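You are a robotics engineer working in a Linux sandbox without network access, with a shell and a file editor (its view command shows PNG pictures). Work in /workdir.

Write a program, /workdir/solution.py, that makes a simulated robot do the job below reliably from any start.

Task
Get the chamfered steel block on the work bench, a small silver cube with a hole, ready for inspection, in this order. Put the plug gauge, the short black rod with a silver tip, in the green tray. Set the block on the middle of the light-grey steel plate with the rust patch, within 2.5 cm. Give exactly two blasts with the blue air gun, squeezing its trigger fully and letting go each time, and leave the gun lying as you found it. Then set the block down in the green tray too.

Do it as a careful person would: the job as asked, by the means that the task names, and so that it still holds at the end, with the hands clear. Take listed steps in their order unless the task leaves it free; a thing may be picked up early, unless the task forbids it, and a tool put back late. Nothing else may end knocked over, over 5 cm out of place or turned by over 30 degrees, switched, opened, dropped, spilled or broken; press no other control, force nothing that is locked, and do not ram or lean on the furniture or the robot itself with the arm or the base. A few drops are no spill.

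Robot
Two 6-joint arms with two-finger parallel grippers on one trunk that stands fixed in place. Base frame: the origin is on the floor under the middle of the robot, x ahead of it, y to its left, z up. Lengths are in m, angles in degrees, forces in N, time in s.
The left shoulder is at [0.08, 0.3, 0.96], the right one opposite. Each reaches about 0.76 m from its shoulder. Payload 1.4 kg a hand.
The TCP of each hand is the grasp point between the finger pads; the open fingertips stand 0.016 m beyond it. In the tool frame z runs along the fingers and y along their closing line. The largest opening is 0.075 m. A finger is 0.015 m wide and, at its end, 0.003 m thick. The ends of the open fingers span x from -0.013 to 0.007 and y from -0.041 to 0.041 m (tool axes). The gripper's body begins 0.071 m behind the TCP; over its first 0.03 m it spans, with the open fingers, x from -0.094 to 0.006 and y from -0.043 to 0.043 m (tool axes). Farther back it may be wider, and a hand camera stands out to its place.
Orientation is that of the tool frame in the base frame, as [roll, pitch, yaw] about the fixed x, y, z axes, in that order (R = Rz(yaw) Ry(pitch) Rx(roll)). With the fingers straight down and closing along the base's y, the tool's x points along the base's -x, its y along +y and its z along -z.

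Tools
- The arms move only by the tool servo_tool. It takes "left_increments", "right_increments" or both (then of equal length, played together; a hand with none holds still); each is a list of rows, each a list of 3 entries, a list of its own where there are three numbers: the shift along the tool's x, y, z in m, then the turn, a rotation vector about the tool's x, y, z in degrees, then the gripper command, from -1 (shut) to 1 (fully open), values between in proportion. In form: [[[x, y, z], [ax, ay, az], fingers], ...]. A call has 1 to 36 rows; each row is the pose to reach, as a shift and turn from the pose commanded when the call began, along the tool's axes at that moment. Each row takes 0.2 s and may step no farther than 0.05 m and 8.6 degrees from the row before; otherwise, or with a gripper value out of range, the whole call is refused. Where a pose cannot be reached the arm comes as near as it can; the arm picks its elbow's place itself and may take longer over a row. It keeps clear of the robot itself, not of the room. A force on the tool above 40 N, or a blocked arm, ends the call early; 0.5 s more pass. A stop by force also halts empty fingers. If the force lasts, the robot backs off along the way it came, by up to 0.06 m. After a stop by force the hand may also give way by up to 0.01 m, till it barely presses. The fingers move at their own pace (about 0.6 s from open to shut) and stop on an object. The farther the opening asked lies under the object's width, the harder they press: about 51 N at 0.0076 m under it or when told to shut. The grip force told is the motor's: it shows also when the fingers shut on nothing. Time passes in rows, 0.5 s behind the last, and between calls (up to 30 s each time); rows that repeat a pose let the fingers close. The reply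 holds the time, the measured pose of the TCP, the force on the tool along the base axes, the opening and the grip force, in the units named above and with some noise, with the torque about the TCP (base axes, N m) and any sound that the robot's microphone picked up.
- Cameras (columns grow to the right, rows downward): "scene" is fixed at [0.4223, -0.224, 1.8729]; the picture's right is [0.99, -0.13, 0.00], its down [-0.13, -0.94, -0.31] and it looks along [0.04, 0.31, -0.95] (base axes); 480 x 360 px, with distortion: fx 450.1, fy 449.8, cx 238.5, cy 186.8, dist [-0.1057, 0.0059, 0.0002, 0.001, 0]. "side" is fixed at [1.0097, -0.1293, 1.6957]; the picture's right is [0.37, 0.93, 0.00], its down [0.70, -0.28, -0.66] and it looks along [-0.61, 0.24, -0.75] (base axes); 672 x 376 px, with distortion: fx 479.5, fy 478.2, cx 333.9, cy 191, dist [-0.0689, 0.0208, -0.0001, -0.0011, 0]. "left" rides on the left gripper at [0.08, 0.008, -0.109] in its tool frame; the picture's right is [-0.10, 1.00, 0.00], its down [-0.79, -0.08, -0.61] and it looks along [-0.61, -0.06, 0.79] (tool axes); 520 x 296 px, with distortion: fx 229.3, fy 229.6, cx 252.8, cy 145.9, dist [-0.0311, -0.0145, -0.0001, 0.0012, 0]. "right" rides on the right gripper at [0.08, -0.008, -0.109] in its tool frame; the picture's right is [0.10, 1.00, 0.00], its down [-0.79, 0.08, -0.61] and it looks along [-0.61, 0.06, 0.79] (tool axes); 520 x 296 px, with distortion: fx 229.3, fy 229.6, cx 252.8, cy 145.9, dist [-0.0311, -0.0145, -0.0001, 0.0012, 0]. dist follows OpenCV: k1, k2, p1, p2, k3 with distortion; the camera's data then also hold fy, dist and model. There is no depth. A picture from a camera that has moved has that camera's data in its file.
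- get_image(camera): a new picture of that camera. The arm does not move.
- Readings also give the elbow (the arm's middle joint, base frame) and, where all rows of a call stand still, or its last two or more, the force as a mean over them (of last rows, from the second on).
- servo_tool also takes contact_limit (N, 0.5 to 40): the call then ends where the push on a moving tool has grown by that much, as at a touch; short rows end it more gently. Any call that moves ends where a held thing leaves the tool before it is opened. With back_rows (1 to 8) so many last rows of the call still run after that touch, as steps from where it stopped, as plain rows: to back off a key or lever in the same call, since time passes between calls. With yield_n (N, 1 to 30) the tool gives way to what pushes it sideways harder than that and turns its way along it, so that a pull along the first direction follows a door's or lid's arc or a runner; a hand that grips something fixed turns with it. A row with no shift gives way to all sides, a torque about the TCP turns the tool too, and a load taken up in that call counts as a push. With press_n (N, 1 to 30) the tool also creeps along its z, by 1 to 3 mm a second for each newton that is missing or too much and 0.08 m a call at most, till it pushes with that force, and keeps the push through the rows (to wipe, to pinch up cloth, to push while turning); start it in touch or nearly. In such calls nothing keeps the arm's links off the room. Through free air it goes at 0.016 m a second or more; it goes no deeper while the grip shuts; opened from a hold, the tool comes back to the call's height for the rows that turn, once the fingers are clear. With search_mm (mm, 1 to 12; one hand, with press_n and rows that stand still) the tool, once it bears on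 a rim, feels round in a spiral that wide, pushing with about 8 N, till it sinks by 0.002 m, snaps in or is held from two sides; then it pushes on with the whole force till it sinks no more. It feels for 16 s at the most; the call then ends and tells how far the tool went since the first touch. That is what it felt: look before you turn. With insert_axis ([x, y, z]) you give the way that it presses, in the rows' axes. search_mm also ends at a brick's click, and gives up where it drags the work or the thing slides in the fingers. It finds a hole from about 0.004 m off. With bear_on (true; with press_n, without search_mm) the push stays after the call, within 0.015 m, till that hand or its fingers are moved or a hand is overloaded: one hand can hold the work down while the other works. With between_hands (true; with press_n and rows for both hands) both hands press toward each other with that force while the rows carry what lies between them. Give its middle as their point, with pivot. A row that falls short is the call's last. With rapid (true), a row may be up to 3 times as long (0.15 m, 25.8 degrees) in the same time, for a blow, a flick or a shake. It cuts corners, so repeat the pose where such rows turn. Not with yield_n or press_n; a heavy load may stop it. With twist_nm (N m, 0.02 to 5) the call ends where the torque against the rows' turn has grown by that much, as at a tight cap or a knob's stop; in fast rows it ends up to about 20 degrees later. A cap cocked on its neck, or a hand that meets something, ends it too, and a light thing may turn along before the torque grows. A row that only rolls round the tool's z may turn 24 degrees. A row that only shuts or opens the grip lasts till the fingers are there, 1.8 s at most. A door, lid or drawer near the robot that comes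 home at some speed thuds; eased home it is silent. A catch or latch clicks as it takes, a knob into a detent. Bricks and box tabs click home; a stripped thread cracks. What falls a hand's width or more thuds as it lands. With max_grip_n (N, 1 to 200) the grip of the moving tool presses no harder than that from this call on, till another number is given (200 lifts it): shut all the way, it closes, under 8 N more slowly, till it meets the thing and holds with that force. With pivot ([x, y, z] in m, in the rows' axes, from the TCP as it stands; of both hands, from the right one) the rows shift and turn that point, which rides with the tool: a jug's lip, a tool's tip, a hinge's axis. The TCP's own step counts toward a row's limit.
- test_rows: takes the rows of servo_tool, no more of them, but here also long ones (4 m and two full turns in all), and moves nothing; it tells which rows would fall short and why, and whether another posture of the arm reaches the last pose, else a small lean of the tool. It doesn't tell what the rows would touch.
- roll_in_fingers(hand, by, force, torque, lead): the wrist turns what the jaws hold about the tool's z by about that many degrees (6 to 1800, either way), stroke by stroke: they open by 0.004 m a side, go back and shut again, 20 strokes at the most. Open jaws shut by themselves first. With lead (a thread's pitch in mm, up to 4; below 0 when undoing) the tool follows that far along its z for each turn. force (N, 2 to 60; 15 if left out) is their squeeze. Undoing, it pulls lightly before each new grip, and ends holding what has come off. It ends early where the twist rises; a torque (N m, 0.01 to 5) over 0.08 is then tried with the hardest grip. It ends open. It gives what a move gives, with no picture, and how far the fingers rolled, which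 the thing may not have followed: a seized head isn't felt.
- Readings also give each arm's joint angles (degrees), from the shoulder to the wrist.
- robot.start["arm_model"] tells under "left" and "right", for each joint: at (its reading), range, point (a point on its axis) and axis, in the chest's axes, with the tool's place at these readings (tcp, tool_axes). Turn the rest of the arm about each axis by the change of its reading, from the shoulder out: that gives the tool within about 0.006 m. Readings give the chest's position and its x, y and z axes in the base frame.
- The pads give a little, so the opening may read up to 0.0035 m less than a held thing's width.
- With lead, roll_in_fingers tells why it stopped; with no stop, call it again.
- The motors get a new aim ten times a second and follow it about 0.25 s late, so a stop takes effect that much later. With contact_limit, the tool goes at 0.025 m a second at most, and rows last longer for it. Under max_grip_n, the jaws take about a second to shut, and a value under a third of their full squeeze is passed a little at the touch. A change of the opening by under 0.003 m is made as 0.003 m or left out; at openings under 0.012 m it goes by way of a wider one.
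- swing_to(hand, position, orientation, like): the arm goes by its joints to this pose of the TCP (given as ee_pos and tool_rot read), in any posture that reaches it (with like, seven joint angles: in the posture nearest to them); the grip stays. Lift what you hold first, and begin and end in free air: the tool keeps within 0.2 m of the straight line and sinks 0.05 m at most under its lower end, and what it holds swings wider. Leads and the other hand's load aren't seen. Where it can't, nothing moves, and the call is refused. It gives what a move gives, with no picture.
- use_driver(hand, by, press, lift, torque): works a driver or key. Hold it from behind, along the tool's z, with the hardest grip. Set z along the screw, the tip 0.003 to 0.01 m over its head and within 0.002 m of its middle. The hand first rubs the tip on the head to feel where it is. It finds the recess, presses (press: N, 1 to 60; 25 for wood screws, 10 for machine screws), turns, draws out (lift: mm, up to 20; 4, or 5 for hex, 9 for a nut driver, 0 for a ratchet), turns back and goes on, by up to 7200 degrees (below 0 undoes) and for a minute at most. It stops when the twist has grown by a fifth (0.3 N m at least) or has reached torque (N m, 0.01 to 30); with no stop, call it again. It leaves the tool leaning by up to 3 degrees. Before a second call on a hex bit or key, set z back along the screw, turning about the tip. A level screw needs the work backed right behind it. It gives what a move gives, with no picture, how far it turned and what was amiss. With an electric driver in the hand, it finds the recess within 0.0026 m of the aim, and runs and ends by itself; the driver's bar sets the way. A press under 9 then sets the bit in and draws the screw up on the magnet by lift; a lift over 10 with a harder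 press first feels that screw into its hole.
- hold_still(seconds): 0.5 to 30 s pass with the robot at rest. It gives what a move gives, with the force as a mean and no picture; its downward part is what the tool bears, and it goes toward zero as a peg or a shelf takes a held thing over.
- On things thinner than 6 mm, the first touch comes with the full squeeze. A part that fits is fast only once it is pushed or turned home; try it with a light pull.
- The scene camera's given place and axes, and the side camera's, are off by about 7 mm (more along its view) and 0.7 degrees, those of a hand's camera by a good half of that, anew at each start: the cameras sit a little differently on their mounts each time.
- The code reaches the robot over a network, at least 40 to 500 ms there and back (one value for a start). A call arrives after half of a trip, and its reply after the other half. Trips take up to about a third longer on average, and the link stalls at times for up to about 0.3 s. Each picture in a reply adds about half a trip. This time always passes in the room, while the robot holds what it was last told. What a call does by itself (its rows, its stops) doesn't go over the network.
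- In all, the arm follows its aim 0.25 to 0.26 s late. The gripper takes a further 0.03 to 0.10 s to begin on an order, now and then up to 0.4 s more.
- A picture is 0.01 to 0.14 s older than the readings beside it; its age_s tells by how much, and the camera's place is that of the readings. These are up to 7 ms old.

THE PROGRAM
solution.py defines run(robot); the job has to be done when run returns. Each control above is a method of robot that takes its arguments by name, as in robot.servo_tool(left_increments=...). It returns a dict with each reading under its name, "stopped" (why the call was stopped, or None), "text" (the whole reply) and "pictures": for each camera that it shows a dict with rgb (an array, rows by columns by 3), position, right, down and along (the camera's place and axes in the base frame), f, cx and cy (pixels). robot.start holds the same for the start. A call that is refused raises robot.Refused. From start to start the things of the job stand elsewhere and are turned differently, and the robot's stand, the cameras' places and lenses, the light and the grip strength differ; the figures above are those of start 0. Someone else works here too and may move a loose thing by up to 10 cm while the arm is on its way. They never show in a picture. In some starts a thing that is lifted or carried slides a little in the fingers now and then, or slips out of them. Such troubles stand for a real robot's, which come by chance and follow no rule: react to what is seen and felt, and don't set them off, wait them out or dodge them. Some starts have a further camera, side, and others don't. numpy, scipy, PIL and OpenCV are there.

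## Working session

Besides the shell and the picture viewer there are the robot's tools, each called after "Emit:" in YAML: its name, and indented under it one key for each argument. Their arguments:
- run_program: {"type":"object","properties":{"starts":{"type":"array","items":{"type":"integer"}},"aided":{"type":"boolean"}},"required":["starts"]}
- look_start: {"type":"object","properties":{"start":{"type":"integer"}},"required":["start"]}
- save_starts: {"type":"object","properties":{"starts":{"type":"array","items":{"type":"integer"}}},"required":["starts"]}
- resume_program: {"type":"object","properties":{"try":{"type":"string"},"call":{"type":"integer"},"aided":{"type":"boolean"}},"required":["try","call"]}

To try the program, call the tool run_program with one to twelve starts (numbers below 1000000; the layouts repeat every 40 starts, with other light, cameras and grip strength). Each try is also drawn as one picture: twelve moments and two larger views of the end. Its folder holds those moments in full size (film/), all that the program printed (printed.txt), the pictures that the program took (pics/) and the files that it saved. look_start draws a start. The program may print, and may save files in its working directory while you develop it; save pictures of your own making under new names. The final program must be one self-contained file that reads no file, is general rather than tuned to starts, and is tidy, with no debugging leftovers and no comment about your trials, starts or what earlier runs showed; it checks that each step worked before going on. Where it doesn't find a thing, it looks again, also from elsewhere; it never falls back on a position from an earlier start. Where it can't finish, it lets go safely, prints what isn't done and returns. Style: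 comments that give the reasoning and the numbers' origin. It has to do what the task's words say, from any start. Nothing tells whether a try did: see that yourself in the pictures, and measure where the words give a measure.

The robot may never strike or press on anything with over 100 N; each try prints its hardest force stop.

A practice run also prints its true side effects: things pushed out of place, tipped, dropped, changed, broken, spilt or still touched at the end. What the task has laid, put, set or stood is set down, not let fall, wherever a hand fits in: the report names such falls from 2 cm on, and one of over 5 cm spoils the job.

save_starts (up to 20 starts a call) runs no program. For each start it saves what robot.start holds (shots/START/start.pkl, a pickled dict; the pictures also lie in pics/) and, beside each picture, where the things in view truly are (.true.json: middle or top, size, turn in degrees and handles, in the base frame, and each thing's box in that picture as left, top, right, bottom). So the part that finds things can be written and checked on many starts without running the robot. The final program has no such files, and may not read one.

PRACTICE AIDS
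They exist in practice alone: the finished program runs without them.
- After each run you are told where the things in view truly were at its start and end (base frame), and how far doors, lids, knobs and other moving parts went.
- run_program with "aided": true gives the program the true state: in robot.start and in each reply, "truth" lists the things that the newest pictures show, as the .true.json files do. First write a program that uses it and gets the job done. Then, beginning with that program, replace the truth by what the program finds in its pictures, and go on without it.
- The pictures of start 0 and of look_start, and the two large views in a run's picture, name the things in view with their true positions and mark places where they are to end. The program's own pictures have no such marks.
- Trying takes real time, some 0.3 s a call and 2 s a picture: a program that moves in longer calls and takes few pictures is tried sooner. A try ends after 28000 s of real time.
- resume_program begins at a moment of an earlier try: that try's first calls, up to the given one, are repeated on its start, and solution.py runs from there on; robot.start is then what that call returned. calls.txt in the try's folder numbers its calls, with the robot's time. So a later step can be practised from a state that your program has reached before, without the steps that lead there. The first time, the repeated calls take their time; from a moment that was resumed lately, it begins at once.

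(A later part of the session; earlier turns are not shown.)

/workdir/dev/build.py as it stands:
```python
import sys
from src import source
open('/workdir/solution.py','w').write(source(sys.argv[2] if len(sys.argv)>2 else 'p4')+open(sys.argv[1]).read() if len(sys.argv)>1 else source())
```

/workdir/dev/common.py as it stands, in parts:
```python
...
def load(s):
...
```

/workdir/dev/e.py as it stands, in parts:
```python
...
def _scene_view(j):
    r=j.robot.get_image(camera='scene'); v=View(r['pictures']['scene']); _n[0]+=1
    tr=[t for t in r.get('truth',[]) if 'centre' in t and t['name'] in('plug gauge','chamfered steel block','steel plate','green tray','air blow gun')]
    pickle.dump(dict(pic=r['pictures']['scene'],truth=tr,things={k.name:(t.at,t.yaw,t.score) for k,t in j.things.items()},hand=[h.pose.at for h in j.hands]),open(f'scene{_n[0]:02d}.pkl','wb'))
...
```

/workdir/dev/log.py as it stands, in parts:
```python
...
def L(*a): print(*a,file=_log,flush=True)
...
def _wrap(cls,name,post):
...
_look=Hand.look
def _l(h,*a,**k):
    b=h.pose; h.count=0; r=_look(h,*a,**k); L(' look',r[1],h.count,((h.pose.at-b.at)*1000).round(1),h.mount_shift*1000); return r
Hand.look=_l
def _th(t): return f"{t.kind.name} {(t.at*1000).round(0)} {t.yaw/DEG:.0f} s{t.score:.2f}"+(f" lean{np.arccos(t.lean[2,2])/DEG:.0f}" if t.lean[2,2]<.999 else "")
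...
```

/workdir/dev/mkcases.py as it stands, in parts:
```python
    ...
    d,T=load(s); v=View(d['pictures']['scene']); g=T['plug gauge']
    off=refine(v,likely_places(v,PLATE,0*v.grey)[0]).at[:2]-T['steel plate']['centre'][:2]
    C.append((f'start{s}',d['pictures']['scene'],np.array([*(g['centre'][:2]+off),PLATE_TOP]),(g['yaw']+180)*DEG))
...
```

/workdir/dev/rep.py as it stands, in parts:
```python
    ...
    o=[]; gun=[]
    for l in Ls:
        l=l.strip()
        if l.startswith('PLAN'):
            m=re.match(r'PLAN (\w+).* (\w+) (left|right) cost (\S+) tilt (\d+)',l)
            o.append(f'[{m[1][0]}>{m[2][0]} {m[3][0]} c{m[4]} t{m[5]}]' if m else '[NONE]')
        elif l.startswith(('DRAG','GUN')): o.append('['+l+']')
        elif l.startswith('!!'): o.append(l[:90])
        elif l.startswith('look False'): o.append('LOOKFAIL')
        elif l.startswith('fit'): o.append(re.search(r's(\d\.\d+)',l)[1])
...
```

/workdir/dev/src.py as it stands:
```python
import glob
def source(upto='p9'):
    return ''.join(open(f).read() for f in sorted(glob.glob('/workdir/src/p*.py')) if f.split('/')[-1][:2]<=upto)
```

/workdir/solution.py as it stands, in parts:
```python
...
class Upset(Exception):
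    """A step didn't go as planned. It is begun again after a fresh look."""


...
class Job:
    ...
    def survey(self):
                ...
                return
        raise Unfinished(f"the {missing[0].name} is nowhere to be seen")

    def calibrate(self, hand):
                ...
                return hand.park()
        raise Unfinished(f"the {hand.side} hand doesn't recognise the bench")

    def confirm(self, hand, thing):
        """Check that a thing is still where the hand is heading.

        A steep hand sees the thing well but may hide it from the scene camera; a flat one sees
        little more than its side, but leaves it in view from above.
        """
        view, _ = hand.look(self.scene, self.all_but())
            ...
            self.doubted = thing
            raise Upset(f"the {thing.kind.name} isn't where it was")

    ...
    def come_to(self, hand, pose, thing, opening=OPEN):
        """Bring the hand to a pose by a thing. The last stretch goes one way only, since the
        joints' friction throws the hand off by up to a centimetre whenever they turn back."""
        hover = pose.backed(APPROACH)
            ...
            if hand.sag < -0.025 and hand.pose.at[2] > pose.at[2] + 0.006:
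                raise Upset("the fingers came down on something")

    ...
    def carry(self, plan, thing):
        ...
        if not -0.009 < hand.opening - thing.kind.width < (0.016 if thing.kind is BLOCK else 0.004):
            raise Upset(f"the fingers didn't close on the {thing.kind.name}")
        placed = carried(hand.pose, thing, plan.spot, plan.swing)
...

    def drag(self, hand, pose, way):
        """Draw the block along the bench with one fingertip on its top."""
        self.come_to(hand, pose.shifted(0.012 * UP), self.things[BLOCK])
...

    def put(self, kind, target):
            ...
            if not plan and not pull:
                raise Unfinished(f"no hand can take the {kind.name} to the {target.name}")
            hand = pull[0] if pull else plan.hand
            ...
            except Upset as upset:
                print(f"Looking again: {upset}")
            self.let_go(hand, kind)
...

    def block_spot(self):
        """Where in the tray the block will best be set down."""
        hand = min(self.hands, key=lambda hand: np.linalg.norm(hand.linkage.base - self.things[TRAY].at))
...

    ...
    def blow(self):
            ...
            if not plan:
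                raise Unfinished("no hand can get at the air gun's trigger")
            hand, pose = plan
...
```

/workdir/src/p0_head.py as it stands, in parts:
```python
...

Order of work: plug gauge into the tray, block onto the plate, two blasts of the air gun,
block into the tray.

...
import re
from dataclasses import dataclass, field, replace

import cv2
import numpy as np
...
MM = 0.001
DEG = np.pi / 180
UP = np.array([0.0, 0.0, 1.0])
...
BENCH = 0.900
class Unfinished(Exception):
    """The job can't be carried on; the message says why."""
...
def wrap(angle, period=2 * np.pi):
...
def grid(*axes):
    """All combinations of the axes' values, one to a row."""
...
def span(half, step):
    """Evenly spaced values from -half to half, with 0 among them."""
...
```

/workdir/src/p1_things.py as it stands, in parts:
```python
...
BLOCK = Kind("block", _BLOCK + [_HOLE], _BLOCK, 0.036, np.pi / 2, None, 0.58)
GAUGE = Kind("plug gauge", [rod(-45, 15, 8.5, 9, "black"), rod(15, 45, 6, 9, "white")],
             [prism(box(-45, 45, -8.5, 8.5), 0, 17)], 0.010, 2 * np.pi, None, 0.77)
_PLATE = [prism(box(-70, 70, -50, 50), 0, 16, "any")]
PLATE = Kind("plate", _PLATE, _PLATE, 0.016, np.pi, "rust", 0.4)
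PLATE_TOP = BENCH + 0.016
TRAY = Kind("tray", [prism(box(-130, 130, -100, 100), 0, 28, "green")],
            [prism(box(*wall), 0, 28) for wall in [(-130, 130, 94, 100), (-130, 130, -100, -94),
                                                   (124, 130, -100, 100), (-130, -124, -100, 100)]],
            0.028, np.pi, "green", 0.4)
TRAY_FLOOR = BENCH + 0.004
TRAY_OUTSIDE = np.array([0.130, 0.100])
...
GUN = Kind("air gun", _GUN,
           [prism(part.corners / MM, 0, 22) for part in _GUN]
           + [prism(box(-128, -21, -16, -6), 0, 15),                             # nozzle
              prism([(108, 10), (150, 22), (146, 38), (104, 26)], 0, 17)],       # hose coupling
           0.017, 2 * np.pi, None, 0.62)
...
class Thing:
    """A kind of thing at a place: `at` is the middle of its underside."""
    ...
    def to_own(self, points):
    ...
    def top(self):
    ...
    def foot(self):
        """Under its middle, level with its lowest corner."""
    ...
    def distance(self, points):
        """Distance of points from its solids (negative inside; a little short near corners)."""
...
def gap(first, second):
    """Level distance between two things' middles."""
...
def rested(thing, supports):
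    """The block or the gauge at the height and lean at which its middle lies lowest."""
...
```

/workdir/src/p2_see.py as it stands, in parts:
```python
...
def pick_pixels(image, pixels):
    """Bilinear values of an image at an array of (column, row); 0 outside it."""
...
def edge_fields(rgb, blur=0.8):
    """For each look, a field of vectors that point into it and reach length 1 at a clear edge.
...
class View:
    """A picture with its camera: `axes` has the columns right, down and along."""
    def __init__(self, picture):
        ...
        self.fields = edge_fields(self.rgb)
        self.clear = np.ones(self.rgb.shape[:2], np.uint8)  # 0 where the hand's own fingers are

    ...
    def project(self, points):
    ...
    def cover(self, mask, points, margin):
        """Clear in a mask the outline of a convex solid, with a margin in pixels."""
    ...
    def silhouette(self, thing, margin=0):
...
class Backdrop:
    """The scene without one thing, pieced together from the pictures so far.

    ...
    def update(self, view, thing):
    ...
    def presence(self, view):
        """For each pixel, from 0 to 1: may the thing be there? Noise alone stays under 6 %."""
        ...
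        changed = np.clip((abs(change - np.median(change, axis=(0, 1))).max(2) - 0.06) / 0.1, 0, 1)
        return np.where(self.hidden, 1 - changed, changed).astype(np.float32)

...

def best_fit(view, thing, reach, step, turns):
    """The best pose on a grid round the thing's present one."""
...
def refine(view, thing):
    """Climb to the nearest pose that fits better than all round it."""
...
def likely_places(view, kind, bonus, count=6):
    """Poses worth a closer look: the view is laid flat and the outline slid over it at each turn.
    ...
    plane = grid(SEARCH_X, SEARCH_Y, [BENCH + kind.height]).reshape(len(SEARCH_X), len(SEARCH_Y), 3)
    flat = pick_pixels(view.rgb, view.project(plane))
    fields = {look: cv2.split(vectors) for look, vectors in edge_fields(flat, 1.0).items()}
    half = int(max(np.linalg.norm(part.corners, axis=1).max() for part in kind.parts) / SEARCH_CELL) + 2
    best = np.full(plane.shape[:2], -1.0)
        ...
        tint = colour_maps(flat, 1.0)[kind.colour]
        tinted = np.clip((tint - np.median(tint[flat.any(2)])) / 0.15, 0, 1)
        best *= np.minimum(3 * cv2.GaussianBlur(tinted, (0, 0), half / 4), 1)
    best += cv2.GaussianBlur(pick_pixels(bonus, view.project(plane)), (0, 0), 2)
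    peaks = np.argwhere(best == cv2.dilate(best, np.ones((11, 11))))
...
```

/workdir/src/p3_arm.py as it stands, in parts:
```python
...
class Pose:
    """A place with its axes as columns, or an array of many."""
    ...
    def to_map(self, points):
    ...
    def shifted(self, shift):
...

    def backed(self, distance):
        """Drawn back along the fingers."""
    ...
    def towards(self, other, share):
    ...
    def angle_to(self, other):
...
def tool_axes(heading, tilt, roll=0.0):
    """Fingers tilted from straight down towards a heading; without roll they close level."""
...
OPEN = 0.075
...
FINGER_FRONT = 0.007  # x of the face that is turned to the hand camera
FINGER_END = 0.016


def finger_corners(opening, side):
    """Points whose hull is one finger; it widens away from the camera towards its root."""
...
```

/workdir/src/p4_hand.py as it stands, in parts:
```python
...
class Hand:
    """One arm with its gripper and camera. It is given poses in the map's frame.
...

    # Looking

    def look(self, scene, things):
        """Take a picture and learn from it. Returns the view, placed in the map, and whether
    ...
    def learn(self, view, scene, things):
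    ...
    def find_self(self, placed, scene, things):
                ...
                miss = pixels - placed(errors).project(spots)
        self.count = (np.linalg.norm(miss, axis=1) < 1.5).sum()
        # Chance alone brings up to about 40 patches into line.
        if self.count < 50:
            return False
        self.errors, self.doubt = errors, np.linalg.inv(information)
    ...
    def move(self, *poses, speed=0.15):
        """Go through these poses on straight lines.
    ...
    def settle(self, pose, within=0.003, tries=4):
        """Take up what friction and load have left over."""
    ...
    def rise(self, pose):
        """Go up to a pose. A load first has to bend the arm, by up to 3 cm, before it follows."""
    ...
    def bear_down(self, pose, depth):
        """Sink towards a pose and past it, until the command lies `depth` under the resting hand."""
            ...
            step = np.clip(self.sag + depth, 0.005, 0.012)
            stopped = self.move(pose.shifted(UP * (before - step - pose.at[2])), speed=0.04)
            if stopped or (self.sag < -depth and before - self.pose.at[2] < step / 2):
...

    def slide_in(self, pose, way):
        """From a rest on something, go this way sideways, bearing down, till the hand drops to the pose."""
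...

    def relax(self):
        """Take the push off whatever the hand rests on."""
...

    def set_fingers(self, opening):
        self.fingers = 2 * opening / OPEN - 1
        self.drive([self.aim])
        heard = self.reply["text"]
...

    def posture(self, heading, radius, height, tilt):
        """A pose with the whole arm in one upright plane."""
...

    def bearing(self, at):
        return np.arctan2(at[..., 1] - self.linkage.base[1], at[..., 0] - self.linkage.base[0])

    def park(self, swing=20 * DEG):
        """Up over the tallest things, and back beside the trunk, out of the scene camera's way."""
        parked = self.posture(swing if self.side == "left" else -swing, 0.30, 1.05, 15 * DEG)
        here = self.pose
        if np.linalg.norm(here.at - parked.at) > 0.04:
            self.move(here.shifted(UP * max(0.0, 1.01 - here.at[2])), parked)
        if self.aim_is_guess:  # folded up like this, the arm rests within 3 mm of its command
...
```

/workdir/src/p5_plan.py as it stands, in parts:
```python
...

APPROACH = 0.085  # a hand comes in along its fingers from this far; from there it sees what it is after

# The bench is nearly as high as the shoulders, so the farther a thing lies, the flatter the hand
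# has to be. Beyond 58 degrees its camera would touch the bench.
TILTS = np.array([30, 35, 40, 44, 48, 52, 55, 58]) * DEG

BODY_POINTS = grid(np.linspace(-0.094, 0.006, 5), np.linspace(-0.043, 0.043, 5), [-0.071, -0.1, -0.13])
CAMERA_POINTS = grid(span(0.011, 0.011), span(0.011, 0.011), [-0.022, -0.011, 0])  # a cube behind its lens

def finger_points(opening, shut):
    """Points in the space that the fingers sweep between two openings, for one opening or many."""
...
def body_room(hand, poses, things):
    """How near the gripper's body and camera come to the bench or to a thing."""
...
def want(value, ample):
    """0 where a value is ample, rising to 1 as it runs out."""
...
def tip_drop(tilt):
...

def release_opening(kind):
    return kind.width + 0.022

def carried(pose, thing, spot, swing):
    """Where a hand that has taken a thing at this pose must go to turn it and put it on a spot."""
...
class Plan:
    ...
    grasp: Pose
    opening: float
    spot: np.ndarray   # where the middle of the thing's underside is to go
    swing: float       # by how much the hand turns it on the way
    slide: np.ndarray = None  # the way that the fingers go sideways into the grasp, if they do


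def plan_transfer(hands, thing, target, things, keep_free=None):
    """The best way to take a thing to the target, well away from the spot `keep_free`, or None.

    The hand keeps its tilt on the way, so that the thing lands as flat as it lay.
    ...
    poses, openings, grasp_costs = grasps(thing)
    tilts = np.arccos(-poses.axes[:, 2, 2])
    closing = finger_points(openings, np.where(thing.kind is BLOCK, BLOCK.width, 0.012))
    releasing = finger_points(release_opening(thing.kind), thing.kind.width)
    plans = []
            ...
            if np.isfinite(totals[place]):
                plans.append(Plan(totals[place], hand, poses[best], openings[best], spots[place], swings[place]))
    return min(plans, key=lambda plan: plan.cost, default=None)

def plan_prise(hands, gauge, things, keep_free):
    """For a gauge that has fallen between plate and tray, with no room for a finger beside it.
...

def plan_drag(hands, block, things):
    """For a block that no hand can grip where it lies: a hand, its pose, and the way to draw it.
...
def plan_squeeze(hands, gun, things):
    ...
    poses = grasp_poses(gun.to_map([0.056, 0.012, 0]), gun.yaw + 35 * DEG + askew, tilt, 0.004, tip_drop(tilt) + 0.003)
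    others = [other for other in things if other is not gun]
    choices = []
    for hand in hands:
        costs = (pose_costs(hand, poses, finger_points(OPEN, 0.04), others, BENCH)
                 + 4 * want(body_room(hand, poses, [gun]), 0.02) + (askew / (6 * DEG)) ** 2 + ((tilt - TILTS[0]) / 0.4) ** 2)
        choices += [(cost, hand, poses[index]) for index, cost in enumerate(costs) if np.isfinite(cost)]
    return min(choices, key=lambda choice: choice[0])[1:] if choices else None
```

```bash
cd /workdir; cp -r src dev/src_bak1; python3 - <<'E'
import re
def sub(f,a,b,n=1):
    s=open(f).read(); assert s.count(a)>=1,(f,a); open(f,'w').write(s.replace(a,b) if n==0 else s.replace(a,b,n))
def cut(f,a,b,new=''):
    s=open(f).read(); i=s.index(a); j=s.index(b,i); open(f,'w').write(s[:i]+new+s[j:])
f='src/p0_head.py'
sub(f,"from dataclasses import dataclass, field, replace\n","from dataclasses import dataclass, field, replace\nfrom functools import partial\n")
f='src/p2_see.py'
sub(f,"# 0 where the hand's own fingers are","# 0 where the robot itself is in the way")
sub(f,"return np.where(self.hidden, 1 - changed, changed).astype(np.float32)","return np.where(self.hidden, 1 - changed, changed).astype(np.float32) * view.clear")
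sub(f,'''def best_fit(view, thing, reach''','''def two_toned(view, gauge):
    """From 0 to 1: is the tip brighter than the handle? On the gauge it is so by a factor of 1.6
    or more (0.5 in the logarithm), while a hose or a vice's bar is much the same all along."""
    handle, tip = [pick_pixels(view.grey, view.project(gauge.to_map(grid(along, span(0.002, 0.002), [0.012])))).mean()
                   for along in (np.linspace(-0.04, 0.01, 8), np.linspace(0.02, 0.04, 5))]
    return float(np.clip((tip - handle) / 0.5, 0, 1))


def best_fit(view, thing, reach''')
sub(f,'''    flat = pick_pixels(view.rgb, view.project(plane))
    fields = {look: cv2.split(vectors) for look, vectors in edge_fields(flat, 1.0).items()}
''','''    pixels = view.project(plane)
    flat = pick_pixels(view.rgb, pixels)
    seen = cv2.erode(pick_pixels(view.clear, pixels), np.ones((7, 7)))
    fields = {look: cv2.split(vectors * seen[..., None]) for look, vectors in edge_fields(flat, 1.0).items()}
''')
sub(f,"np.median(tint[flat.any(2)])","np.median(tint[seen > 0])")
sub(f,"pick_pixels(bonus, view.project(plane))","pick_pixels(bonus, pixels)")
f='src/p3_arm.py'
sub(f,"FINGER_END = 0.016\n","FINGER_END = 0.016\nBODY_POINTS = grid(np.linspace(-0.094, 0.006, 5), np.linspace(-0.043, 0.043, 5), [-0.071, -0.1, -0.13])\n")
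f='src/p4_hand.py'
cut(f,"    def slide_in(","    def relax(")
sub(f,'''        self.count = (np.linalg.norm(miss, axis=1) < 1.5).sum()
        # Chance alone brings up to about 40 patches into line.
        if self.count < 50:
''','''        # Chance alone brings up to about 40 patches into line.
        if (np.linalg.norm(miss, axis=1) < 1.5).sum() < 50:
''')
sub(f,'''    # Looking
''','''    def solids(self):
        """Sets of points whose hulls are the forearm, the gripper's body and the fingers."""
        pose, joint = self.pose, grid(*[[-0.04, 0.04]] * 3)
        elbow, wrist = joint + self.reply[f"{self.side}_elbow"], joint + pose.at - pose.axes @ self.linkage.tool
        return ([np.vstack([elbow, wrist]), np.vstack([wrist, pose.to_map(BODY_POINTS)])]
                + [pose.to_map(finger_corners(self.opening, side)) for side in (-1, 1)])

    # Looking
''')
sub(f,'''    def set_fingers(self, opening):
''','''    def set_fingers(self, opening):
        """Returns the robot's report, which names any sound that was heard."""
''')
cut(f,"    def posture(","    def bearing(",'''    def posture(self, outward, radius, height, tilt):
        """A pose with the whole arm in one upright plane, turned outward from straight ahead."""
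        heading = outward * np.sign(self.linkage.base[1])
        at = self.linkage.base + radius * np.array([np.cos(heading), np.sin(heading), 0])
        return Pose(np.array([at[0], at[1], height]), tool_axes(heading, tilt))

''')
sub(f,'''    def park(self, swing=20 * DEG):''','''    def park(self, outward=20 * DEG):''')
sub(f,'''self.posture(swing if self.side == "left" else -swing, 0.30''','''self.posture(outward, 0.30''')
f='src/p5_plan.py'
sub(f,"BODY_POINTS = grid(np.linspace(-0.094, 0.006, 5), np.linspace(-0.043, 0.043, 5), [-0.071, -0.1, -0.13])\n","")
sub(f,"it sees what it is after\n","it sees what it is after\nRELEASE = 0.022   # the fingers let go by opening this much, more than the 4 mm a side that the hand springs back\n")
cut(f,"def release_opening(","def carried(")
sub(f,"finger_points(release_opening(thing.kind), thing.kind.width)","finger_points(thing.kind.width + RELEASE, thing.kind.width)")
sub(f,'''    slide: np.ndarray = None  # the way that the fingers go sideways into the grasp, if they do
''','')
sub(f,'''    opening: float
    spot''','''    opening: float
    target: Thing
    spot''')
sub(f,'''def plan_transfer(hands, thing, target, things, keep_free=None):
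    """The best way to take a thing to the target, well away from the spot `keep_free`, or None.
''','''def plan_transfer(hands, thing, target, things, missed=(), keep_free=None):
    """The best way to take a thing to the target, well away from the spot `keep_free`, or None.
''')
sub(f,'''    tilts = np.arccos(-poses.axes[:, 2, 2])
''','''    for miss in missed:  # a grasp that has missed would miss again
        apart = sum(np.linalg.norm(poses.backed(back).at - miss.backed(back).at, axis=1) for back in (0, 0.05))
        grasp_costs = grasp_costs + 2 * want(apart, 0.03)
    tilts = np.arccos(-poses.axes[:, 2, 2])
''')
sub(f,"plans.append(Plan(totals[place], hand, poses[best], openings[best], spots[place], swings[place]))",
"plans.append(Plan(totals[place], hand, poses[best], openings[best], target, spots[place], swings[place]))")
cut(f,"def plan_prise(","def plan_drag(",'''def carrying_height(hand, goal, hold, things):
    """The TCP's height on the lowest level path to a goal that clears everything by 15 mm.

    The underside of the load lies `hold` below the TCP. The lower it is carried, the less far it
    falls if it slips.
    """
    path = [hand.pose.towards(goal, share) for share in np.linspace(0, 1, 50)]
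    path = Pose(np.array([pose.at for pose in path]), np.array([pose.axes for pose in path]))
    track = path.at_height(BENCH).at
    passed = [other.top for other in things if other.distance(track).min() < 0.06]
    height = max(max(passed, default=BENCH) + hold + 0.015, hand.pose.at[2])
    while body_room(hand, path.at_height(height), things).min() < 0.015:
        height += 0.003
    return height


def cheapest(hands, poses, costs_for):
    """The hand and the pose with the least cost, or None."""
    costs = np.array([costs_for(hand) for hand in hands])
    which, best = np.unravel_index(costs.argmin(), costs.shape)
    return (hands[which], poses[best]) if np.isfinite(costs.min()) else None


def plan_spread(hands, gauge, plate, tray, things):
    """For a gauge that has fallen between plate and tray with no room for a finger beside it:
    a hand, and a pose for its shut fingers in that channel just off the gauge's end, or None."""
    along, aside, side, askew, tilt = grid([-0.07, -0.058, 0.058, 0.07], span(0.010, 0.002), [0, np.pi],
                                           span(12 * DEG, 6 * DEG), TILTS).T
    at = gauge.to_map(np.column_stack([along, aside, 0 * along]))
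    poses = grasp_poses(at, gauge.yaw + side + askew, tilt, 0.006, tip_drop(tilt) + 0.004)
    off_middle = np.linalg.norm(at - plate.at, axis=1)
    # Pushed near a corner, the plate would turn more than it shifts.
    costs = np.where((plate.distance(at) < 0.025) & (tray.distance(at) < 0.025),
                     100 * off_middle + (askew / (12 * DEG)) ** 2 + ((tilt - TILTS[0]) / 0.4) ** 2, np.inf)
    return cheapest(hands, poses, lambda hand: costs + pose_costs(hand, poses, finger_points(0, 0), things, BENCH))


''')
s=open(f).read(); i=s.index("    others = [other for other in things if other is not gun]")
open(f,'w').write(s[:i]+'''    others = [other for other in things if other is not gun]
    costs = (askew / (6 * DEG)) ** 2 + ((tilt - TILTS[0]) / 0.4) ** 2
    return cheapest(hands, poses, lambda hand: costs + 4 * want(body_room(hand, poses, [gun]), 0.02)
                    + pose_costs(hand, poses, finger_points(OPEN, 0.04), others, BENCH))


''')
f='src/p3_arm.py'
sub(f,'''    def backed(self, distance):''','''    def at_height(self, height):
        return Pose(self.at * [1, 1, 0] + height * UP, self.axes)

    def backed(self, distance):''')
f='src/p4_hand.py'
sub(f,"self.move(here.shifted(UP * max(0.0, 1.01 - here.at[2])), parked)","self.move(here.at_height(max(here.at[2], BENCH + 0.11)), parked)")
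sub(f,"self.posture(outward, 0.30, 1.05, 15 * DEG)","self.posture(outward, 0.30, BENCH + 0.15, 15 * DEG)")
sub(f,"pose.shifted(UP * (before - step - pose.at[2]))","pose.at_height(before - step)")
E
cat > src/p6_job.py <<'E'
# ---------------------------------------------------------------------------------------------
# The job
# ---------------------------------------------------------------------------------------------

class Upset(Exception):
    """A step didn't go as planned. It is begun again after a fresh look."""


def unhindered(stopped):
    if stopped:
        raise Upset(stopped)


class Job:
    KINDS = (PLATE, TRAY, GUN, GAUGE, BLOCK)  # what may lie underneath is found first
    TRAVEL = BENCH + 0.13                     # an empty hand passes over the vice at this height
    # Outward turns of an arm from which its camera sees the bench, the middle of it first.
    LOOKOUTS = np.array([-32, -10, -50, 12]) * DEG

    def __init__(self, robot):
        self.robot = robot
        self.hands = [Hand(robot, side) for side in ("left", "right")]
        self.scene = None
        self.things = {}
        self.backdrops = {}
        self.doubted = {}  # where things lay when they last seemed to have been moved
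        self.missed = []   # poses at which a grasp has failed
        self.drags = self.spreads = self.blasts = 0

    def all_but(self, kind=None):
        return [thing for thing in self.things.values() if thing.kind is not kind]

    # Finding things

    def scene_view(self):
        view = View(self.robot.get_image(camera="scene")["pictures"]["scene"])
        for hand in self.hands:
            for solid in hand.solids():
                view.cover(view.clear, solid, 1)
        return view

    def hand_view(self, hand, outward):
        """A wide stretch of bench as a hand sees it, or None if it can't tell where it is."""
        hand.move(hand.posture(outward, 0.5, BENCH + 0.14, 35 * DEG))
        view, known = hand.look(self.scene, self.all_but())
        hand.park()
        return view if known else None

    def views(self):
        """Pictures to search in: from above, again with the arms farther back, then from the hands."""
        for outward in (20 * DEG, 50 * DEG):
            for hand in self.hands:
                hand.park(outward)
            self.scene = self.scene_view()
            yield self.scene
        yield from filter(None, (self.hand_view(hand, outward) for outward in self.LOOKOUTS for hand in self.hands))

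    def fit(self, view, thing):
        if thing.kind in (BLOCK, GAUGE):
            supports = [self.things[kind] for kind in self.KINDS[:self.KINDS.index(thing.kind)] if kind in self.things]
            for _ in range(2):  # if it lies higher than thought, it is nearer along the line of sight
                level, sight = thing.at[2], view.position - thing.at
                thing = rested(thing, supports)
                thing = refine(view, replace(thing, at=thing.at + sight * [1, 1, 0] * (thing.at[2] - level) / sight[2]))
            return thing
        return refine(view, thing)

    def find(self, view, kind):
        """Look for a thing where it was last, and then everywhere. Returns it, or None."""
        bonus = np.zeros_like(view.grey)
        if view is self.scene and kind in self.backdrops:
            bonus = 0.25 * self.backdrops[kind].presence(view)

        def merit(fit):
            under = bonus[view.silhouette(fit)]
            return fit.score * (two_toned(view, fit) if kind is GAUGE else 1) + under.sum() / max(under.size, 1)

        last = self.things.get(kind)
        fits = [self.fit(view, last)] if last else []
        if not fits or merit(fits[0]) < kind.least or fits[0].score < last.score - 0.08:
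            fits += [self.fit(view, guess) for guess in likely_places(view, kind, bonus)]
        best = max(fits, key=merit)
        return best if merit(best) > kind.least else None

    def survey(self):
        """Draw the hands back and find all things anew."""
        missing = list(self.KINDS)
        for view in self.views():
            for thing in filter(None, (self.find(view, kind) for kind in tuple(missing))):
                missing.remove(thing.kind)
                self.things[thing.kind] = thing
                self.backdrops.setdefault(thing.kind, Backdrop(self.scene, thing)).update(self.scene, thing)
            if not missing:
                return
        self.things.pop(missing[0], None)
        raise Unfinished(f"the {missing[0].name} is nowhere to be seen")

    def calibrate(self, hand):
        if not any(self.hand_view(hand, outward) for outward in self.LOOKOUTS):
            raise Unfinished(f"the {hand.side} hand doesn't recognise the bench")

    def confirm_from_above(self, thing):
        """Check that nobody has moved a thing since the last survey."""
        fit = refine(self.scene_view(), thing)
        if fit.score > 0.75 * thing.score and gap(fit, thing) < 0.004:
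            return
        # If the last alarm turned out false, it is merely hard to see with the arm out.
        if thing.kind not in self.doubted or gap(self.doubted[thing.kind], thing) > 0.004:
            self.doubted[thing.kind] = thing
            raise Upset(f"the {thing.kind.name} isn't where it was")

    def confirm(self, hand, thing):
        """Check that a thing is still where the hand is heading.

        A steep hand sees the thing well but may hide it from the scene camera; a flat one sees
        little more than its side, but leaves it in view from above.
        """
        view, _ = hand.look(self.scene, self.all_but())
        fit = best_fit(view, thing, 0.012, 0.001, span(8 * DEG, 2 * DEG))
        if fit.score < 0.52 or gap(fit, thing) > 0.009:
            self.confirm_from_above(thing)

    def rests(self, kind, target):
        if kind not in self.things or target not in self.things:
            return False
        thing, under = self.things[kind], self.things[target]
        if target is PLATE:  # 25 mm are allowed; the rest is left for the error of measuring
            return gap(thing, under) < 0.017
        return thing.at[2] < TRAY_FLOOR + MM and (abs(under.to_own(thing.vertices)[:, :2]) < TRAY_OUTSIDE).all()

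    # Handling

    def come_to(self, hand, pose, thing, opening=OPEN):
        """Bring the hand to a pose by a thing. The last stretch goes one way only, since the
        joints' friction throws the hand off by up to a centimetre whenever they turn back."""
        hover = pose.backed(APPROACH)
        unhindered(hand.move(hover.at_height(max(self.TRAVEL, hover.at[2] + 0.02))))
        for back in (APPROACH, 0.04):
            unhindered(hand.move(pose.backed(back), speed=0.1))
            self.confirm(hand, thing)
        if opening < OPEN:
            hand.set_fingers(opening)
        for back in (0.022, 0.010, 0, 0, 0):
            goal = pose.backed(back)
            if np.linalg.norm(hand.pose.at - goal.at) > 0.004 or hand.pose.angle_to(goal) > 1.5 * DEG:
                unhindered(hand.move(goal, speed=0.05))
            # In free air, friction holds the hand 15 mm above its command at the most.
            if hand.sag < -0.025 and hand.pose.at[2] > pose.at[2] + 0.006:
                self.missed.append(pose)
                raise Upset("the fingers came down on something")

    def carry(self, plan, thing):
        hand, target = plan.hand, plan.target
        self.come_to(hand, plan.grasp, thing, plan.opening)
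        hand.set_fingers(0)
        # The gauge's tip is 5 mm thinner than its handle; a leaning block is up to 14 mm wider.
        if not -0.009 < hand.opening - thing.kind.width < (0.016 if thing.kind is BLOCK else 0.004):
            self.missed.append(plan.grasp)
            raise Upset(f"the fingers didn't close on the {thing.kind.name}")
        hold = hand.pose.at[2] - thing.foot[2]
        placed = carried(hand.pose, thing, plan.spot, plan.swing)
        self.bring_over(hand, placed, hold, thing.kind)
        # Follow the target if it has been moved meanwhile; half hidden, it is found to within 8 mm.
        found = self.find(self.scene_view(), target.kind)
        if found and gap(found, target) > 0.008:
            self.things[target.kind] = found
            placed = placed.shifted(found.at - target.at)
            self.bring_over(hand, placed, hold, thing.kind)
        unhindered(hand.move(placed.shifted(0.008 * UP), speed=0.05))
        self.things[thing.kind] = replace(thing, at=plan.spot, yaw=thing.yaw + plan.swing)
        unhindered(hand.bear_down(placed, 0.012))
        hand.relax()
        hand.set_fingers(min(hand.opening + RELEASE, OPEN))

    def bring_over(self, hand, goal, hold, kind):
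        height = carrying_height(hand, goal, hold, self.all_but(kind))
        unhindered(hand.rise(hand.pose.at_height(height)))
        unhindered(hand.move(goal.at_height(height)))
        unhindered(hand.settle(goal.at_height(height), within=0.012))

    def drag(self, hand, pose, way):
        """Draw the block along the bench with one fingertip on its top."""
        self.come_to(hand, pose.shifted(0.012 * UP), self.things[BLOCK])
        self.drags += 1
        unhindered(hand.bear_down(pose, 0.045))
        pressed = hand.pose
        count = int(np.linalg.norm(way) / 0.012) + 1
        for piece in range(1, count + 1):
            unhindered(hand.move(pressed.shifted(way * piece / count), speed=0.03))
            if hand.pose.at[2] < pressed.at[2] - 0.005:  # the finger is sliding over the edge
                break
        hand.relax()

    def spread(self, hand, pose):
        """Ease plate and tray apart, by a centimetre or so each, with the backs of the fingers."""
        self.come_to(hand, pose, self.things[GAUGE], opening=0)
        self.spreads += 1
        for opening in (0.025, 0.035, 0.045, 0.025):
            hand.set_fingers(opening)

    def withdraw(self, hand):
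        """Set down what the hand may still hold, and go straight up, so that the fingers don't
        scrape along what they have let go."""
        if hand.fingers == -1:
            if hand.opening > 0.008:
                hand.bear_down(hand.pose, 0.014)
                hand.relax()
            hand.set_fingers(min(hand.opening + RELEASE, OPEN))
        if hand.pose.at[2] < BENCH + 0.09:
            hand.rise(hand.pose.shifted(0.045 * UP))
        if hand.fingers < 1:
            hand.set_fingers(OPEN)

    # Steps

    def block_spot(self):
        """Where in the tray the block will best be set down."""
        hand = min(self.hands, key=lambda hand: np.linalg.norm(hand.linkage.base - self.things[TRAY].at))
        at = self.things[PLATE].to_map([0, 0, PLATE.height])
        plan = plan_transfer(self.hands, Thing(BLOCK, at, hand.bearing(at)), self.things[TRAY], self.all_but(GAUGE))
        return plan.spot if plan else None

    def put(self, kind, target):
        """Take a thing to the target, or first make that possible."""
        thing, plate, tray = self.things[kind], self.things[PLATE], self.things[TRAY]
        keep_free = self.block_spot() if kind is GAUGE else None
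        plan = plan_transfer(self.hands, thing, self.things[target], self.all_but(), self.missed, keep_free)
        if not plan and target is TRAY and not self.rests(kind, PLATE):  # the other hand may pass it on
            plan = plan_transfer(self.hands, thing, plate, self.all_but(), self.missed)
        # A plan costs 1 to 4 where there is ample room and reach.
        cost, on_bench = plan.cost if plan else np.inf, thing.at[2] < TRAY_FLOOR
        if on_bench and kind is BLOCK and (not plan or (cost > 7 and self.drags < 3)):
            way_out = plan_drag(self.hands, thing, self.all_but(BLOCK))
            if way_out:
                return self.drag(*way_out)
        if on_bench and kind is GAUGE and cost > 5 and self.spreads < 2:
            way_out = plan_spread(self.hands, thing, plate, tray, self.all_but())
            if way_out:
                return self.spread(*way_out)
        if not plan:
            raise Unfinished(f"no hand can take the {kind.name} to the {target.name}")
        return self.carry(plan, thing)

    def blow(self):
        plan = plan_squeeze(self.hands, self.things[GUN], self.all_but())
        if not plan:
            raise Unfinished("no hand can get at the air gun's trigger")
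        hand, pose = plan
        self.come_to(hand, pose, self.things[GUN])
        self.confirm_from_above(self.things[BLOCK])
        while self.blasts < 2:
            report = hand.set_fingers(0)
            hand.set_fingers(OPEN)
            # The trigger clicks at the end of its travel.
            if "click" not in report:
                raise Upset("the trigger didn't go home")
            self.blasts += 1

    def steps_left(self):
        """What the last survey shows still to be done, in order, each with the way to do it."""
        blown = self.blasts >= 2
        steps = [("plug gauge into the tray", self.rests(GAUGE, TRAY), partial(self.put, GAUGE, TRAY)),
                 ("block onto the plate", blown or self.rests(BLOCK, PLATE), partial(self.put, BLOCK, PLATE)),
                 ("two blasts", blown, self.blow),
                 ("block into the tray", blown and self.rests(BLOCK, TRAY), partial(self.put, BLOCK, TRAY))]
        return {name: step for name, done, step in steps if not done}

    def do(self):
        self.survey()
        for hand in self.hands:
            self.calibrate(hand)
        for _ in range(24):  # six goes for each step
            steps = list(self.steps_left().values())
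            if not steps:
                return
            try:
                steps[0]()
            except (Upset, self.robot.Refused) as upset:
                print("Looking again:", upset)
            for hand in self.hands:
                self.withdraw(hand)
            self.survey()
        if self.steps_left():
            raise Unfinished("too many goes have failed")

    def stand_clear(self):
        for hand in self.hands:
            with suppress(self.robot.Refused):
                self.withdraw(hand)
                hand.park()


def run(robot):
    job = Job(robot)
    try:
        job.do()
    except (Unfinished, robot.Refused) as why:
        job.stand_clear()
        print(f"Stopped, because {why}. Not done: {', '.join(job.steps_left()) or 'the last check'}.")
    else:
        print("Done: the plug gauge and the block are in the tray, and two blasts were given.")
E
sed -i 's/^from dataclasses import/from contextlib import suppress\nfrom dataclasses import/' src/p0_head.py
grep -n "pose.at\[2\] < BENCH" src/p6_job.py; sed -n 1,20p src/p0_head.py
```

```text
209:        if hand.pose.at[2] < BENCH + 0.09:
"""Get the steel block ready for inspection.

Order of work: plug gauge into the tray, block onto the plate, two blasts of the air gun,
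block into the tray.

The fixed scene camera serves as the map: every thing is found in it by its outline. The arms'
readings are off by several degrees, so each hand finds out where it truly is by matching the
bench's grain in its own camera with that map. All planning is done in the map's frame.
Lengths are in m and angles in radians, unless a name or a comment says otherwise.
"""
import copy
import re
from contextlib import suppress
from dataclasses import dataclass, field, replace
from functools import partial

import cv2
import numpy as np
from scipy.spatial.transform import Rotation
```

```bash
cd /workdir/dev; python3 - <<'E'
s=open('log.py').read()
s=s.replace("b=h.pose; h.count=0; r=_look(h,*a,**k); L(' look',r[1],h.count,","b=h.pose; r=_look(h,*a,**k); L(' look',r[1],")
s+='''_sp=plan_spread
def plan_spread(hands,gauge,*a):
    p=_sp(hands,gauge,*a); L('SPREAD',p and f"{p[0].side} tilt {np.arccos(-p[1].axes[2,2])/DEG:.0f} at {((p[1].at-gauge.at)*1000).round()}"); return p
_fd=Job.find
def _find(j,v,k):
    f=_fd(j,v,k)
    if v is not j.scene: L(' FIND',k.name,f and _th(f),'gap %.0f'%(gap(f,j.things[k])*1000) if f and k in j.things else '')
    return f
Job.find=_find
_rf=Job.confirm_from_above
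def _cfa(j,t):
    import builtins
    global refine
    r0=refine
    def r1(v,t):
        f=r0(v,t); L(' above',t.kind.name,f'{f.score/t.score:.2f} gap {gap(f,t)*1000:.0f}'); return f
    refine=r1
    try: _rf(j,t)
    finally: refine=r0
Job.confirm_from_above=_cfa
for _n_ in ('put','blow'): _wrap(Job,_n_,lambda *a,**k:None)
'''
open('log.py','w').write(s)
s=open('rep.py').read()
s=s.replace("l.startswith(('DRAG','GUN'))","l.startswith(('DRAG','GUN','SPREAD'))")
s=s.replace("        elif l.startswith('look False')","        elif l.startswith('above'): o.append('ab'+l.split()[-3]+'/'+l.split()[-1])\n        elif l.startswith('FIND'): o.append('F'+(re.search(r' s(\\d\\.\\d+)',l)[1]+'/'+l.split()[-1] if 'None' not in l else 'none'))\n        elif l.startswith('look False')")
s=s.replace("if l.startswith('PLAN'):","if l.startswith('PLAN'):\n            if l.startswith('PLAN block tray') and Ls[i+1].startswith('PLAN plug'): continue").replace("for l in Ls:","for i,l in enumerate(Ls):")
open('rep.py','w').write(s)
E
cat > t_first.py <<'E'
"""first survey on the saved starts"""
import sys,time
from multiprocessing import Pool
from src import source
exec(source('p9'))
from common import load
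N={'steel plate':(PLATE,90),'green tray':(TRAY,0),'air blow gun':(GUN,-2),'plug gauge':(GAUGE,180),'chamfered steel block':(BLOCK,0)}
class Rb:
    def get_image(s,camera): return s.start
def one(s):
    d,T=load(s); rb=Rb(); rb.start=d; j=Job(rb); j.scene=v=j.scene_view(); E=[]
    for n,(k,dy) in N.items():
        f=j.find(v,k)
        if not f: return s,None,k.name
        j.things[k]=f; E.append([*((f.at[:2]-T[n]['centre'][:2])*1000),np.degrees(wrap(f.yaw-(T[n]['yaw']+dy)*DEG,k.symmetry)),f.score*(two_toned(v,f) if k is GAUGE else 1)])
    E=np.array(E); E[:,:2]-=np.median(E[:,:2],0); return s,E,None
R=Pool(2).map(one,[int(a) for a in sys.argv[1:]] or range(40))
np.set_printoptions(precision=2,suppress=True,linewidth=150)
print('missing',[(s,m) for s,E,m in R if m]); E=np.array([E for s,E,m in R if not m])
print('max abs err\n',abs(E[...,:3]).max(0).T); print('min score',E[...,3].min(0))
E
time python3 t_first.py
```

```text
missing []
max abs err
 [[2.5  4.69 5.5  2.61 4.  ]
 [1.5  6.2  4.5  1.67 3.5 ]
 [1.   1.74 5.25 2.   2.45]]
min score [0.8  0.65 0.7  0.83 0.79]
real	5m32.562s
user	10m56.109s
sys	0m1.550s
```

```bash
cd /workdir/dev; ls ../runs/012_start2/pics | head -12; cat ../runs/012_start2/pics/$(ls ../runs/012_start2/pics | grep left.json | sed -n 2p) | head -c 600; echo; sed -n 1,14p ../runs/012_start2/calls.txt
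```

```text
000_left.json
000_left.png
000_right.json
000_right.png
000_scene.json
000_scene.png
000_side.json
000_side.png
004_scene.json
004_scene.png
008_left.json
008_left.png
{"position": [0.3817, 0.1159, 1.0887], "right": [0.5672, 0.8219, 0.0524], "down": [0.2027, -0.2009, 0.9585], "along": [0.7983, -0.533, -0.2805], "f": 229.3, "cx": 252.8, "cy": 145.9, "fy": 229.6, "dist": [-0.0311, -0.0145, -0.0001, 0.0012, 0], "model": "radial", "age_s": 0.082}
1 2.7 s servo_tool
2 5.4 s servo_tool
3 5.6 s get_image
4 23.1 s servo_tool
5 24.4 s hold_still
6 24.5 s get_image
7 28.6 s servo_tool
8 31.8 s servo_tool
9 33.0 s hold_still
10 33.1 s get_image
11 37.2 s servo_tool
12 42.5 s servo_tool
13 43.7 s servo_tool
14 44.9 s hold_still
```

```bash
cd /workdir/dev; cat > t_hand.py <<'E'
"""search in the hands' calibration views"""
import sys,time,glob,json
from multiprocessing import Pool
from src import source
exec(source('p9'))
from common import load
from PIL import Image
N={'steel plate':(PLATE,90),'green tray':(TRAY,0),'air blow gun':(GUN,-2),'plug gauge':(GAUGE,180),'chamfered steel block':(BLOCK,0)}
class Rb:
    def get_image(s,camera): return s.start
def pic(f):
    p=json.load(open(f[:-4]+'.json')); p['rgb']=np.array(Image.open(f).convert('RGB')); return p
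def one(s):
    d,T=load(s); rb=Rb(); rb.start=d; j=Job(rb); j.scene=v=j.scene_view(); o=[]; ims=[]
    off=refine(v,likely_places(v,PLATE,0*v.grey)[0]).at[:2]-T['steel plate']['centre'][:2]
    for n,(k,dy) in N.items():
        j.things[k]=refine(v,Thing(k,np.array([*(T[n]['centre'][:2]+off),PLATE_TOP if k is GAUGE else BENCH]),(T[n]['yaw']+dy+(3 if k is GUN else 0))*DEG))
    for h in j.hands:
        f=sorted(glob.glob(f'/workdir/runs/012_start{s}/pics/*_{h.side}.png'))[1]
        hv,known=h.learn(View(pic(f)),v,j.all_but()); line=f'{s:2d} {h.side[0]} {known:d}'
        for k in Job.KINDS:
            t=j.things.pop(k); f=j.find(hv,k); j.things[k]=t; r=refine(hv,t)
            line+=f' | {r.score:.2f}/{gap(r,t)*1000:2.0f} '+(f'{f.score:.2f}/{gap(f,t)*1000:3.0f}' if f else '  --    ')
        o.append(line); ims.append(hv.rgb)
    return o,np.hstack(ims)
R=Pool(2).map(one,[int(a) for a in sys.argv[1:]])
print('\n'.join(l for o,i in R for l in o)); cv2.imwrite('o.png',np.vstack([i for o,i in R][:3])[...,::-1])
E
time python3 t_hand.py 2 3 6 7 8 10
```

```text
 2 l 1 | 0.84/ 1 0.84/  1 | 0.48/ 5 0.48/  4 | 0.61/ 6   --     | 0.88/ 1 0.88/  0 | 0.74/ 2 0.74/  2
 2 r 1 | 0.85/ 1 0.85/  2 | 0.74/ 7 0.69/  2 | 0.43/ 5   --     | 0.86/ 1 0.86/  1 | 0.53/ 0   --    
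 3 l 1 | 0.81/ 3 0.81/  3 | 0.41/12 0.42/ 42 | 0.71/ 8 0.71/  9 | 0.85/ 1 0.85/  1 | 0.56/ 7   --    
 3 r 1 | 0.48/ 6 0.48/  5 | 0.67/ 7 0.67/  7 | 0.00/41   --     | 0.69/ 4   --     | 0.66/ 3 0.66/  3
 6 l 1 | 0.72/ 1 0.72/  1 | 0.52/ 5 0.43/ 41 | 0.67/ 8 0.67/  8 | 0.80/ 1 0.80/  0 | 0.61/ 7 0.61/  7
 6 r 1 | 0.43/ 1 0.43/  1 | 0.73/ 5 0.72/  6 | 0.04/32   --     | 0.60/ 2   --     | 0.74/ 2 0.74/  2
 7 l 1 | 0.76/ 1 0.76/  1 | 0.48/11   --     | 0.67/ 5 0.67/  4 | 0.83/ 0 0.83/  1 | 0.57/ 7   --    
 7 r 1 | 0.43/ 1 0.43/  2 | 0.63/10 0.63/ 10 | 0.00/41   --     | 0.66/ 7   --     | 0.68/ 3 0.68/  3
 8 l 1 | 0.81/ 0 0.81/  0 | 0.49/11 0.49/ 11 | 0.66/ 9 0.67/  9 | 0.85/ 1 0.85/  1 | 0.60/ 9 0.60/  9
 8 r 1 | 0.86/ 1 0.86/  1 | 0.63/ 8 0.63/  8 | 0.43/ 1   --     | 0.80/ 2 0.80/  2 | 0.74/ 1 0.74/  1
10 l 1 | 0.81/ 0 0.81/  0 | 0.51/ 6 0.51/  6 | 0.72/ 5 0.72/  5 | 0.85/ 0   --     | 0.38/ 8   --    
10 r 1 | 0.87/ 1 0.87/  1 | 0.68/10   --     | 0.58/ 6   --     | 0.79/ 2 0.79/  1 | 0.70/ 3 0.70/  2
real	1m50.113s
user	3m35.196s
sys	0m0.751s
```

View /workdir/dev/o.png

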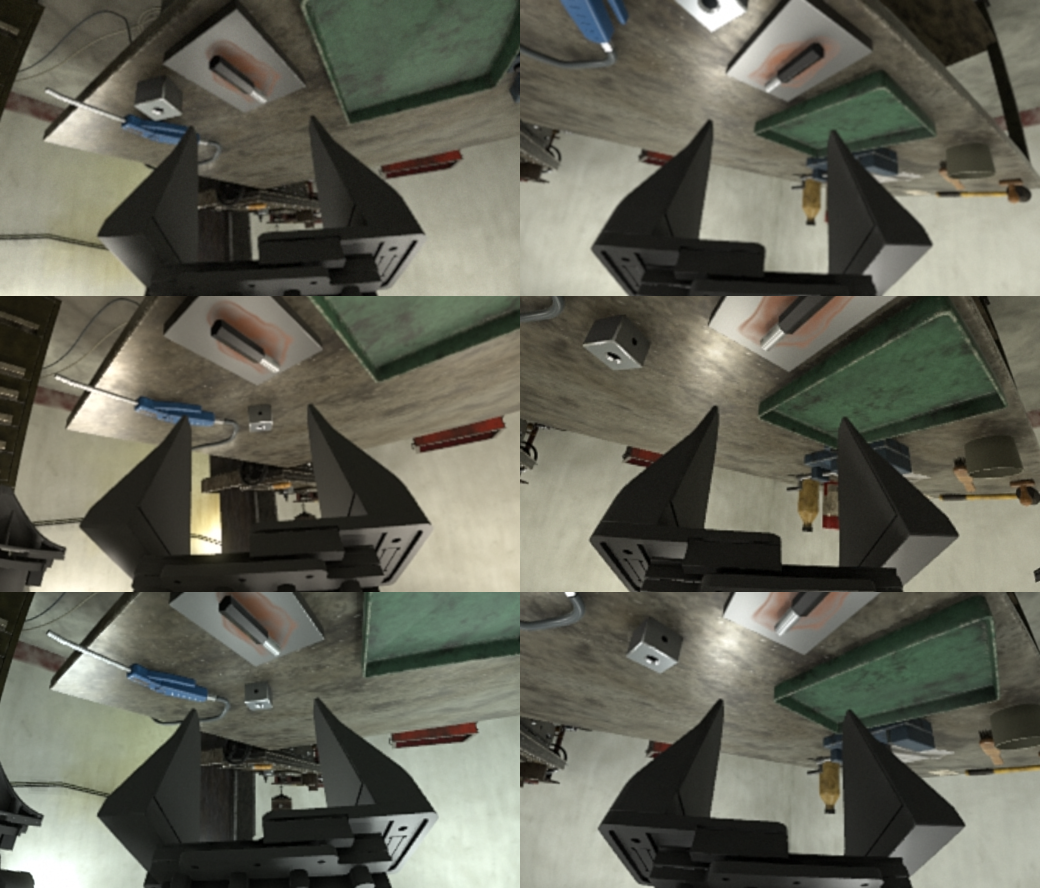

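```bash
cd /workdir; sed -i 's/0.016, np.pi, "rust", 0.4)/0.016, np.pi, "rust", 0.5)/; s/0.028, np.pi, "green", 0.4)/0.028, np.pi, "green", 0.55)/' src/p1_things.py; cd dev; python3 build.py log.py p9; python3 -c "import ast;ast.parse(open('/workdir/solution.py').read())"
```

```text
(no output)
```

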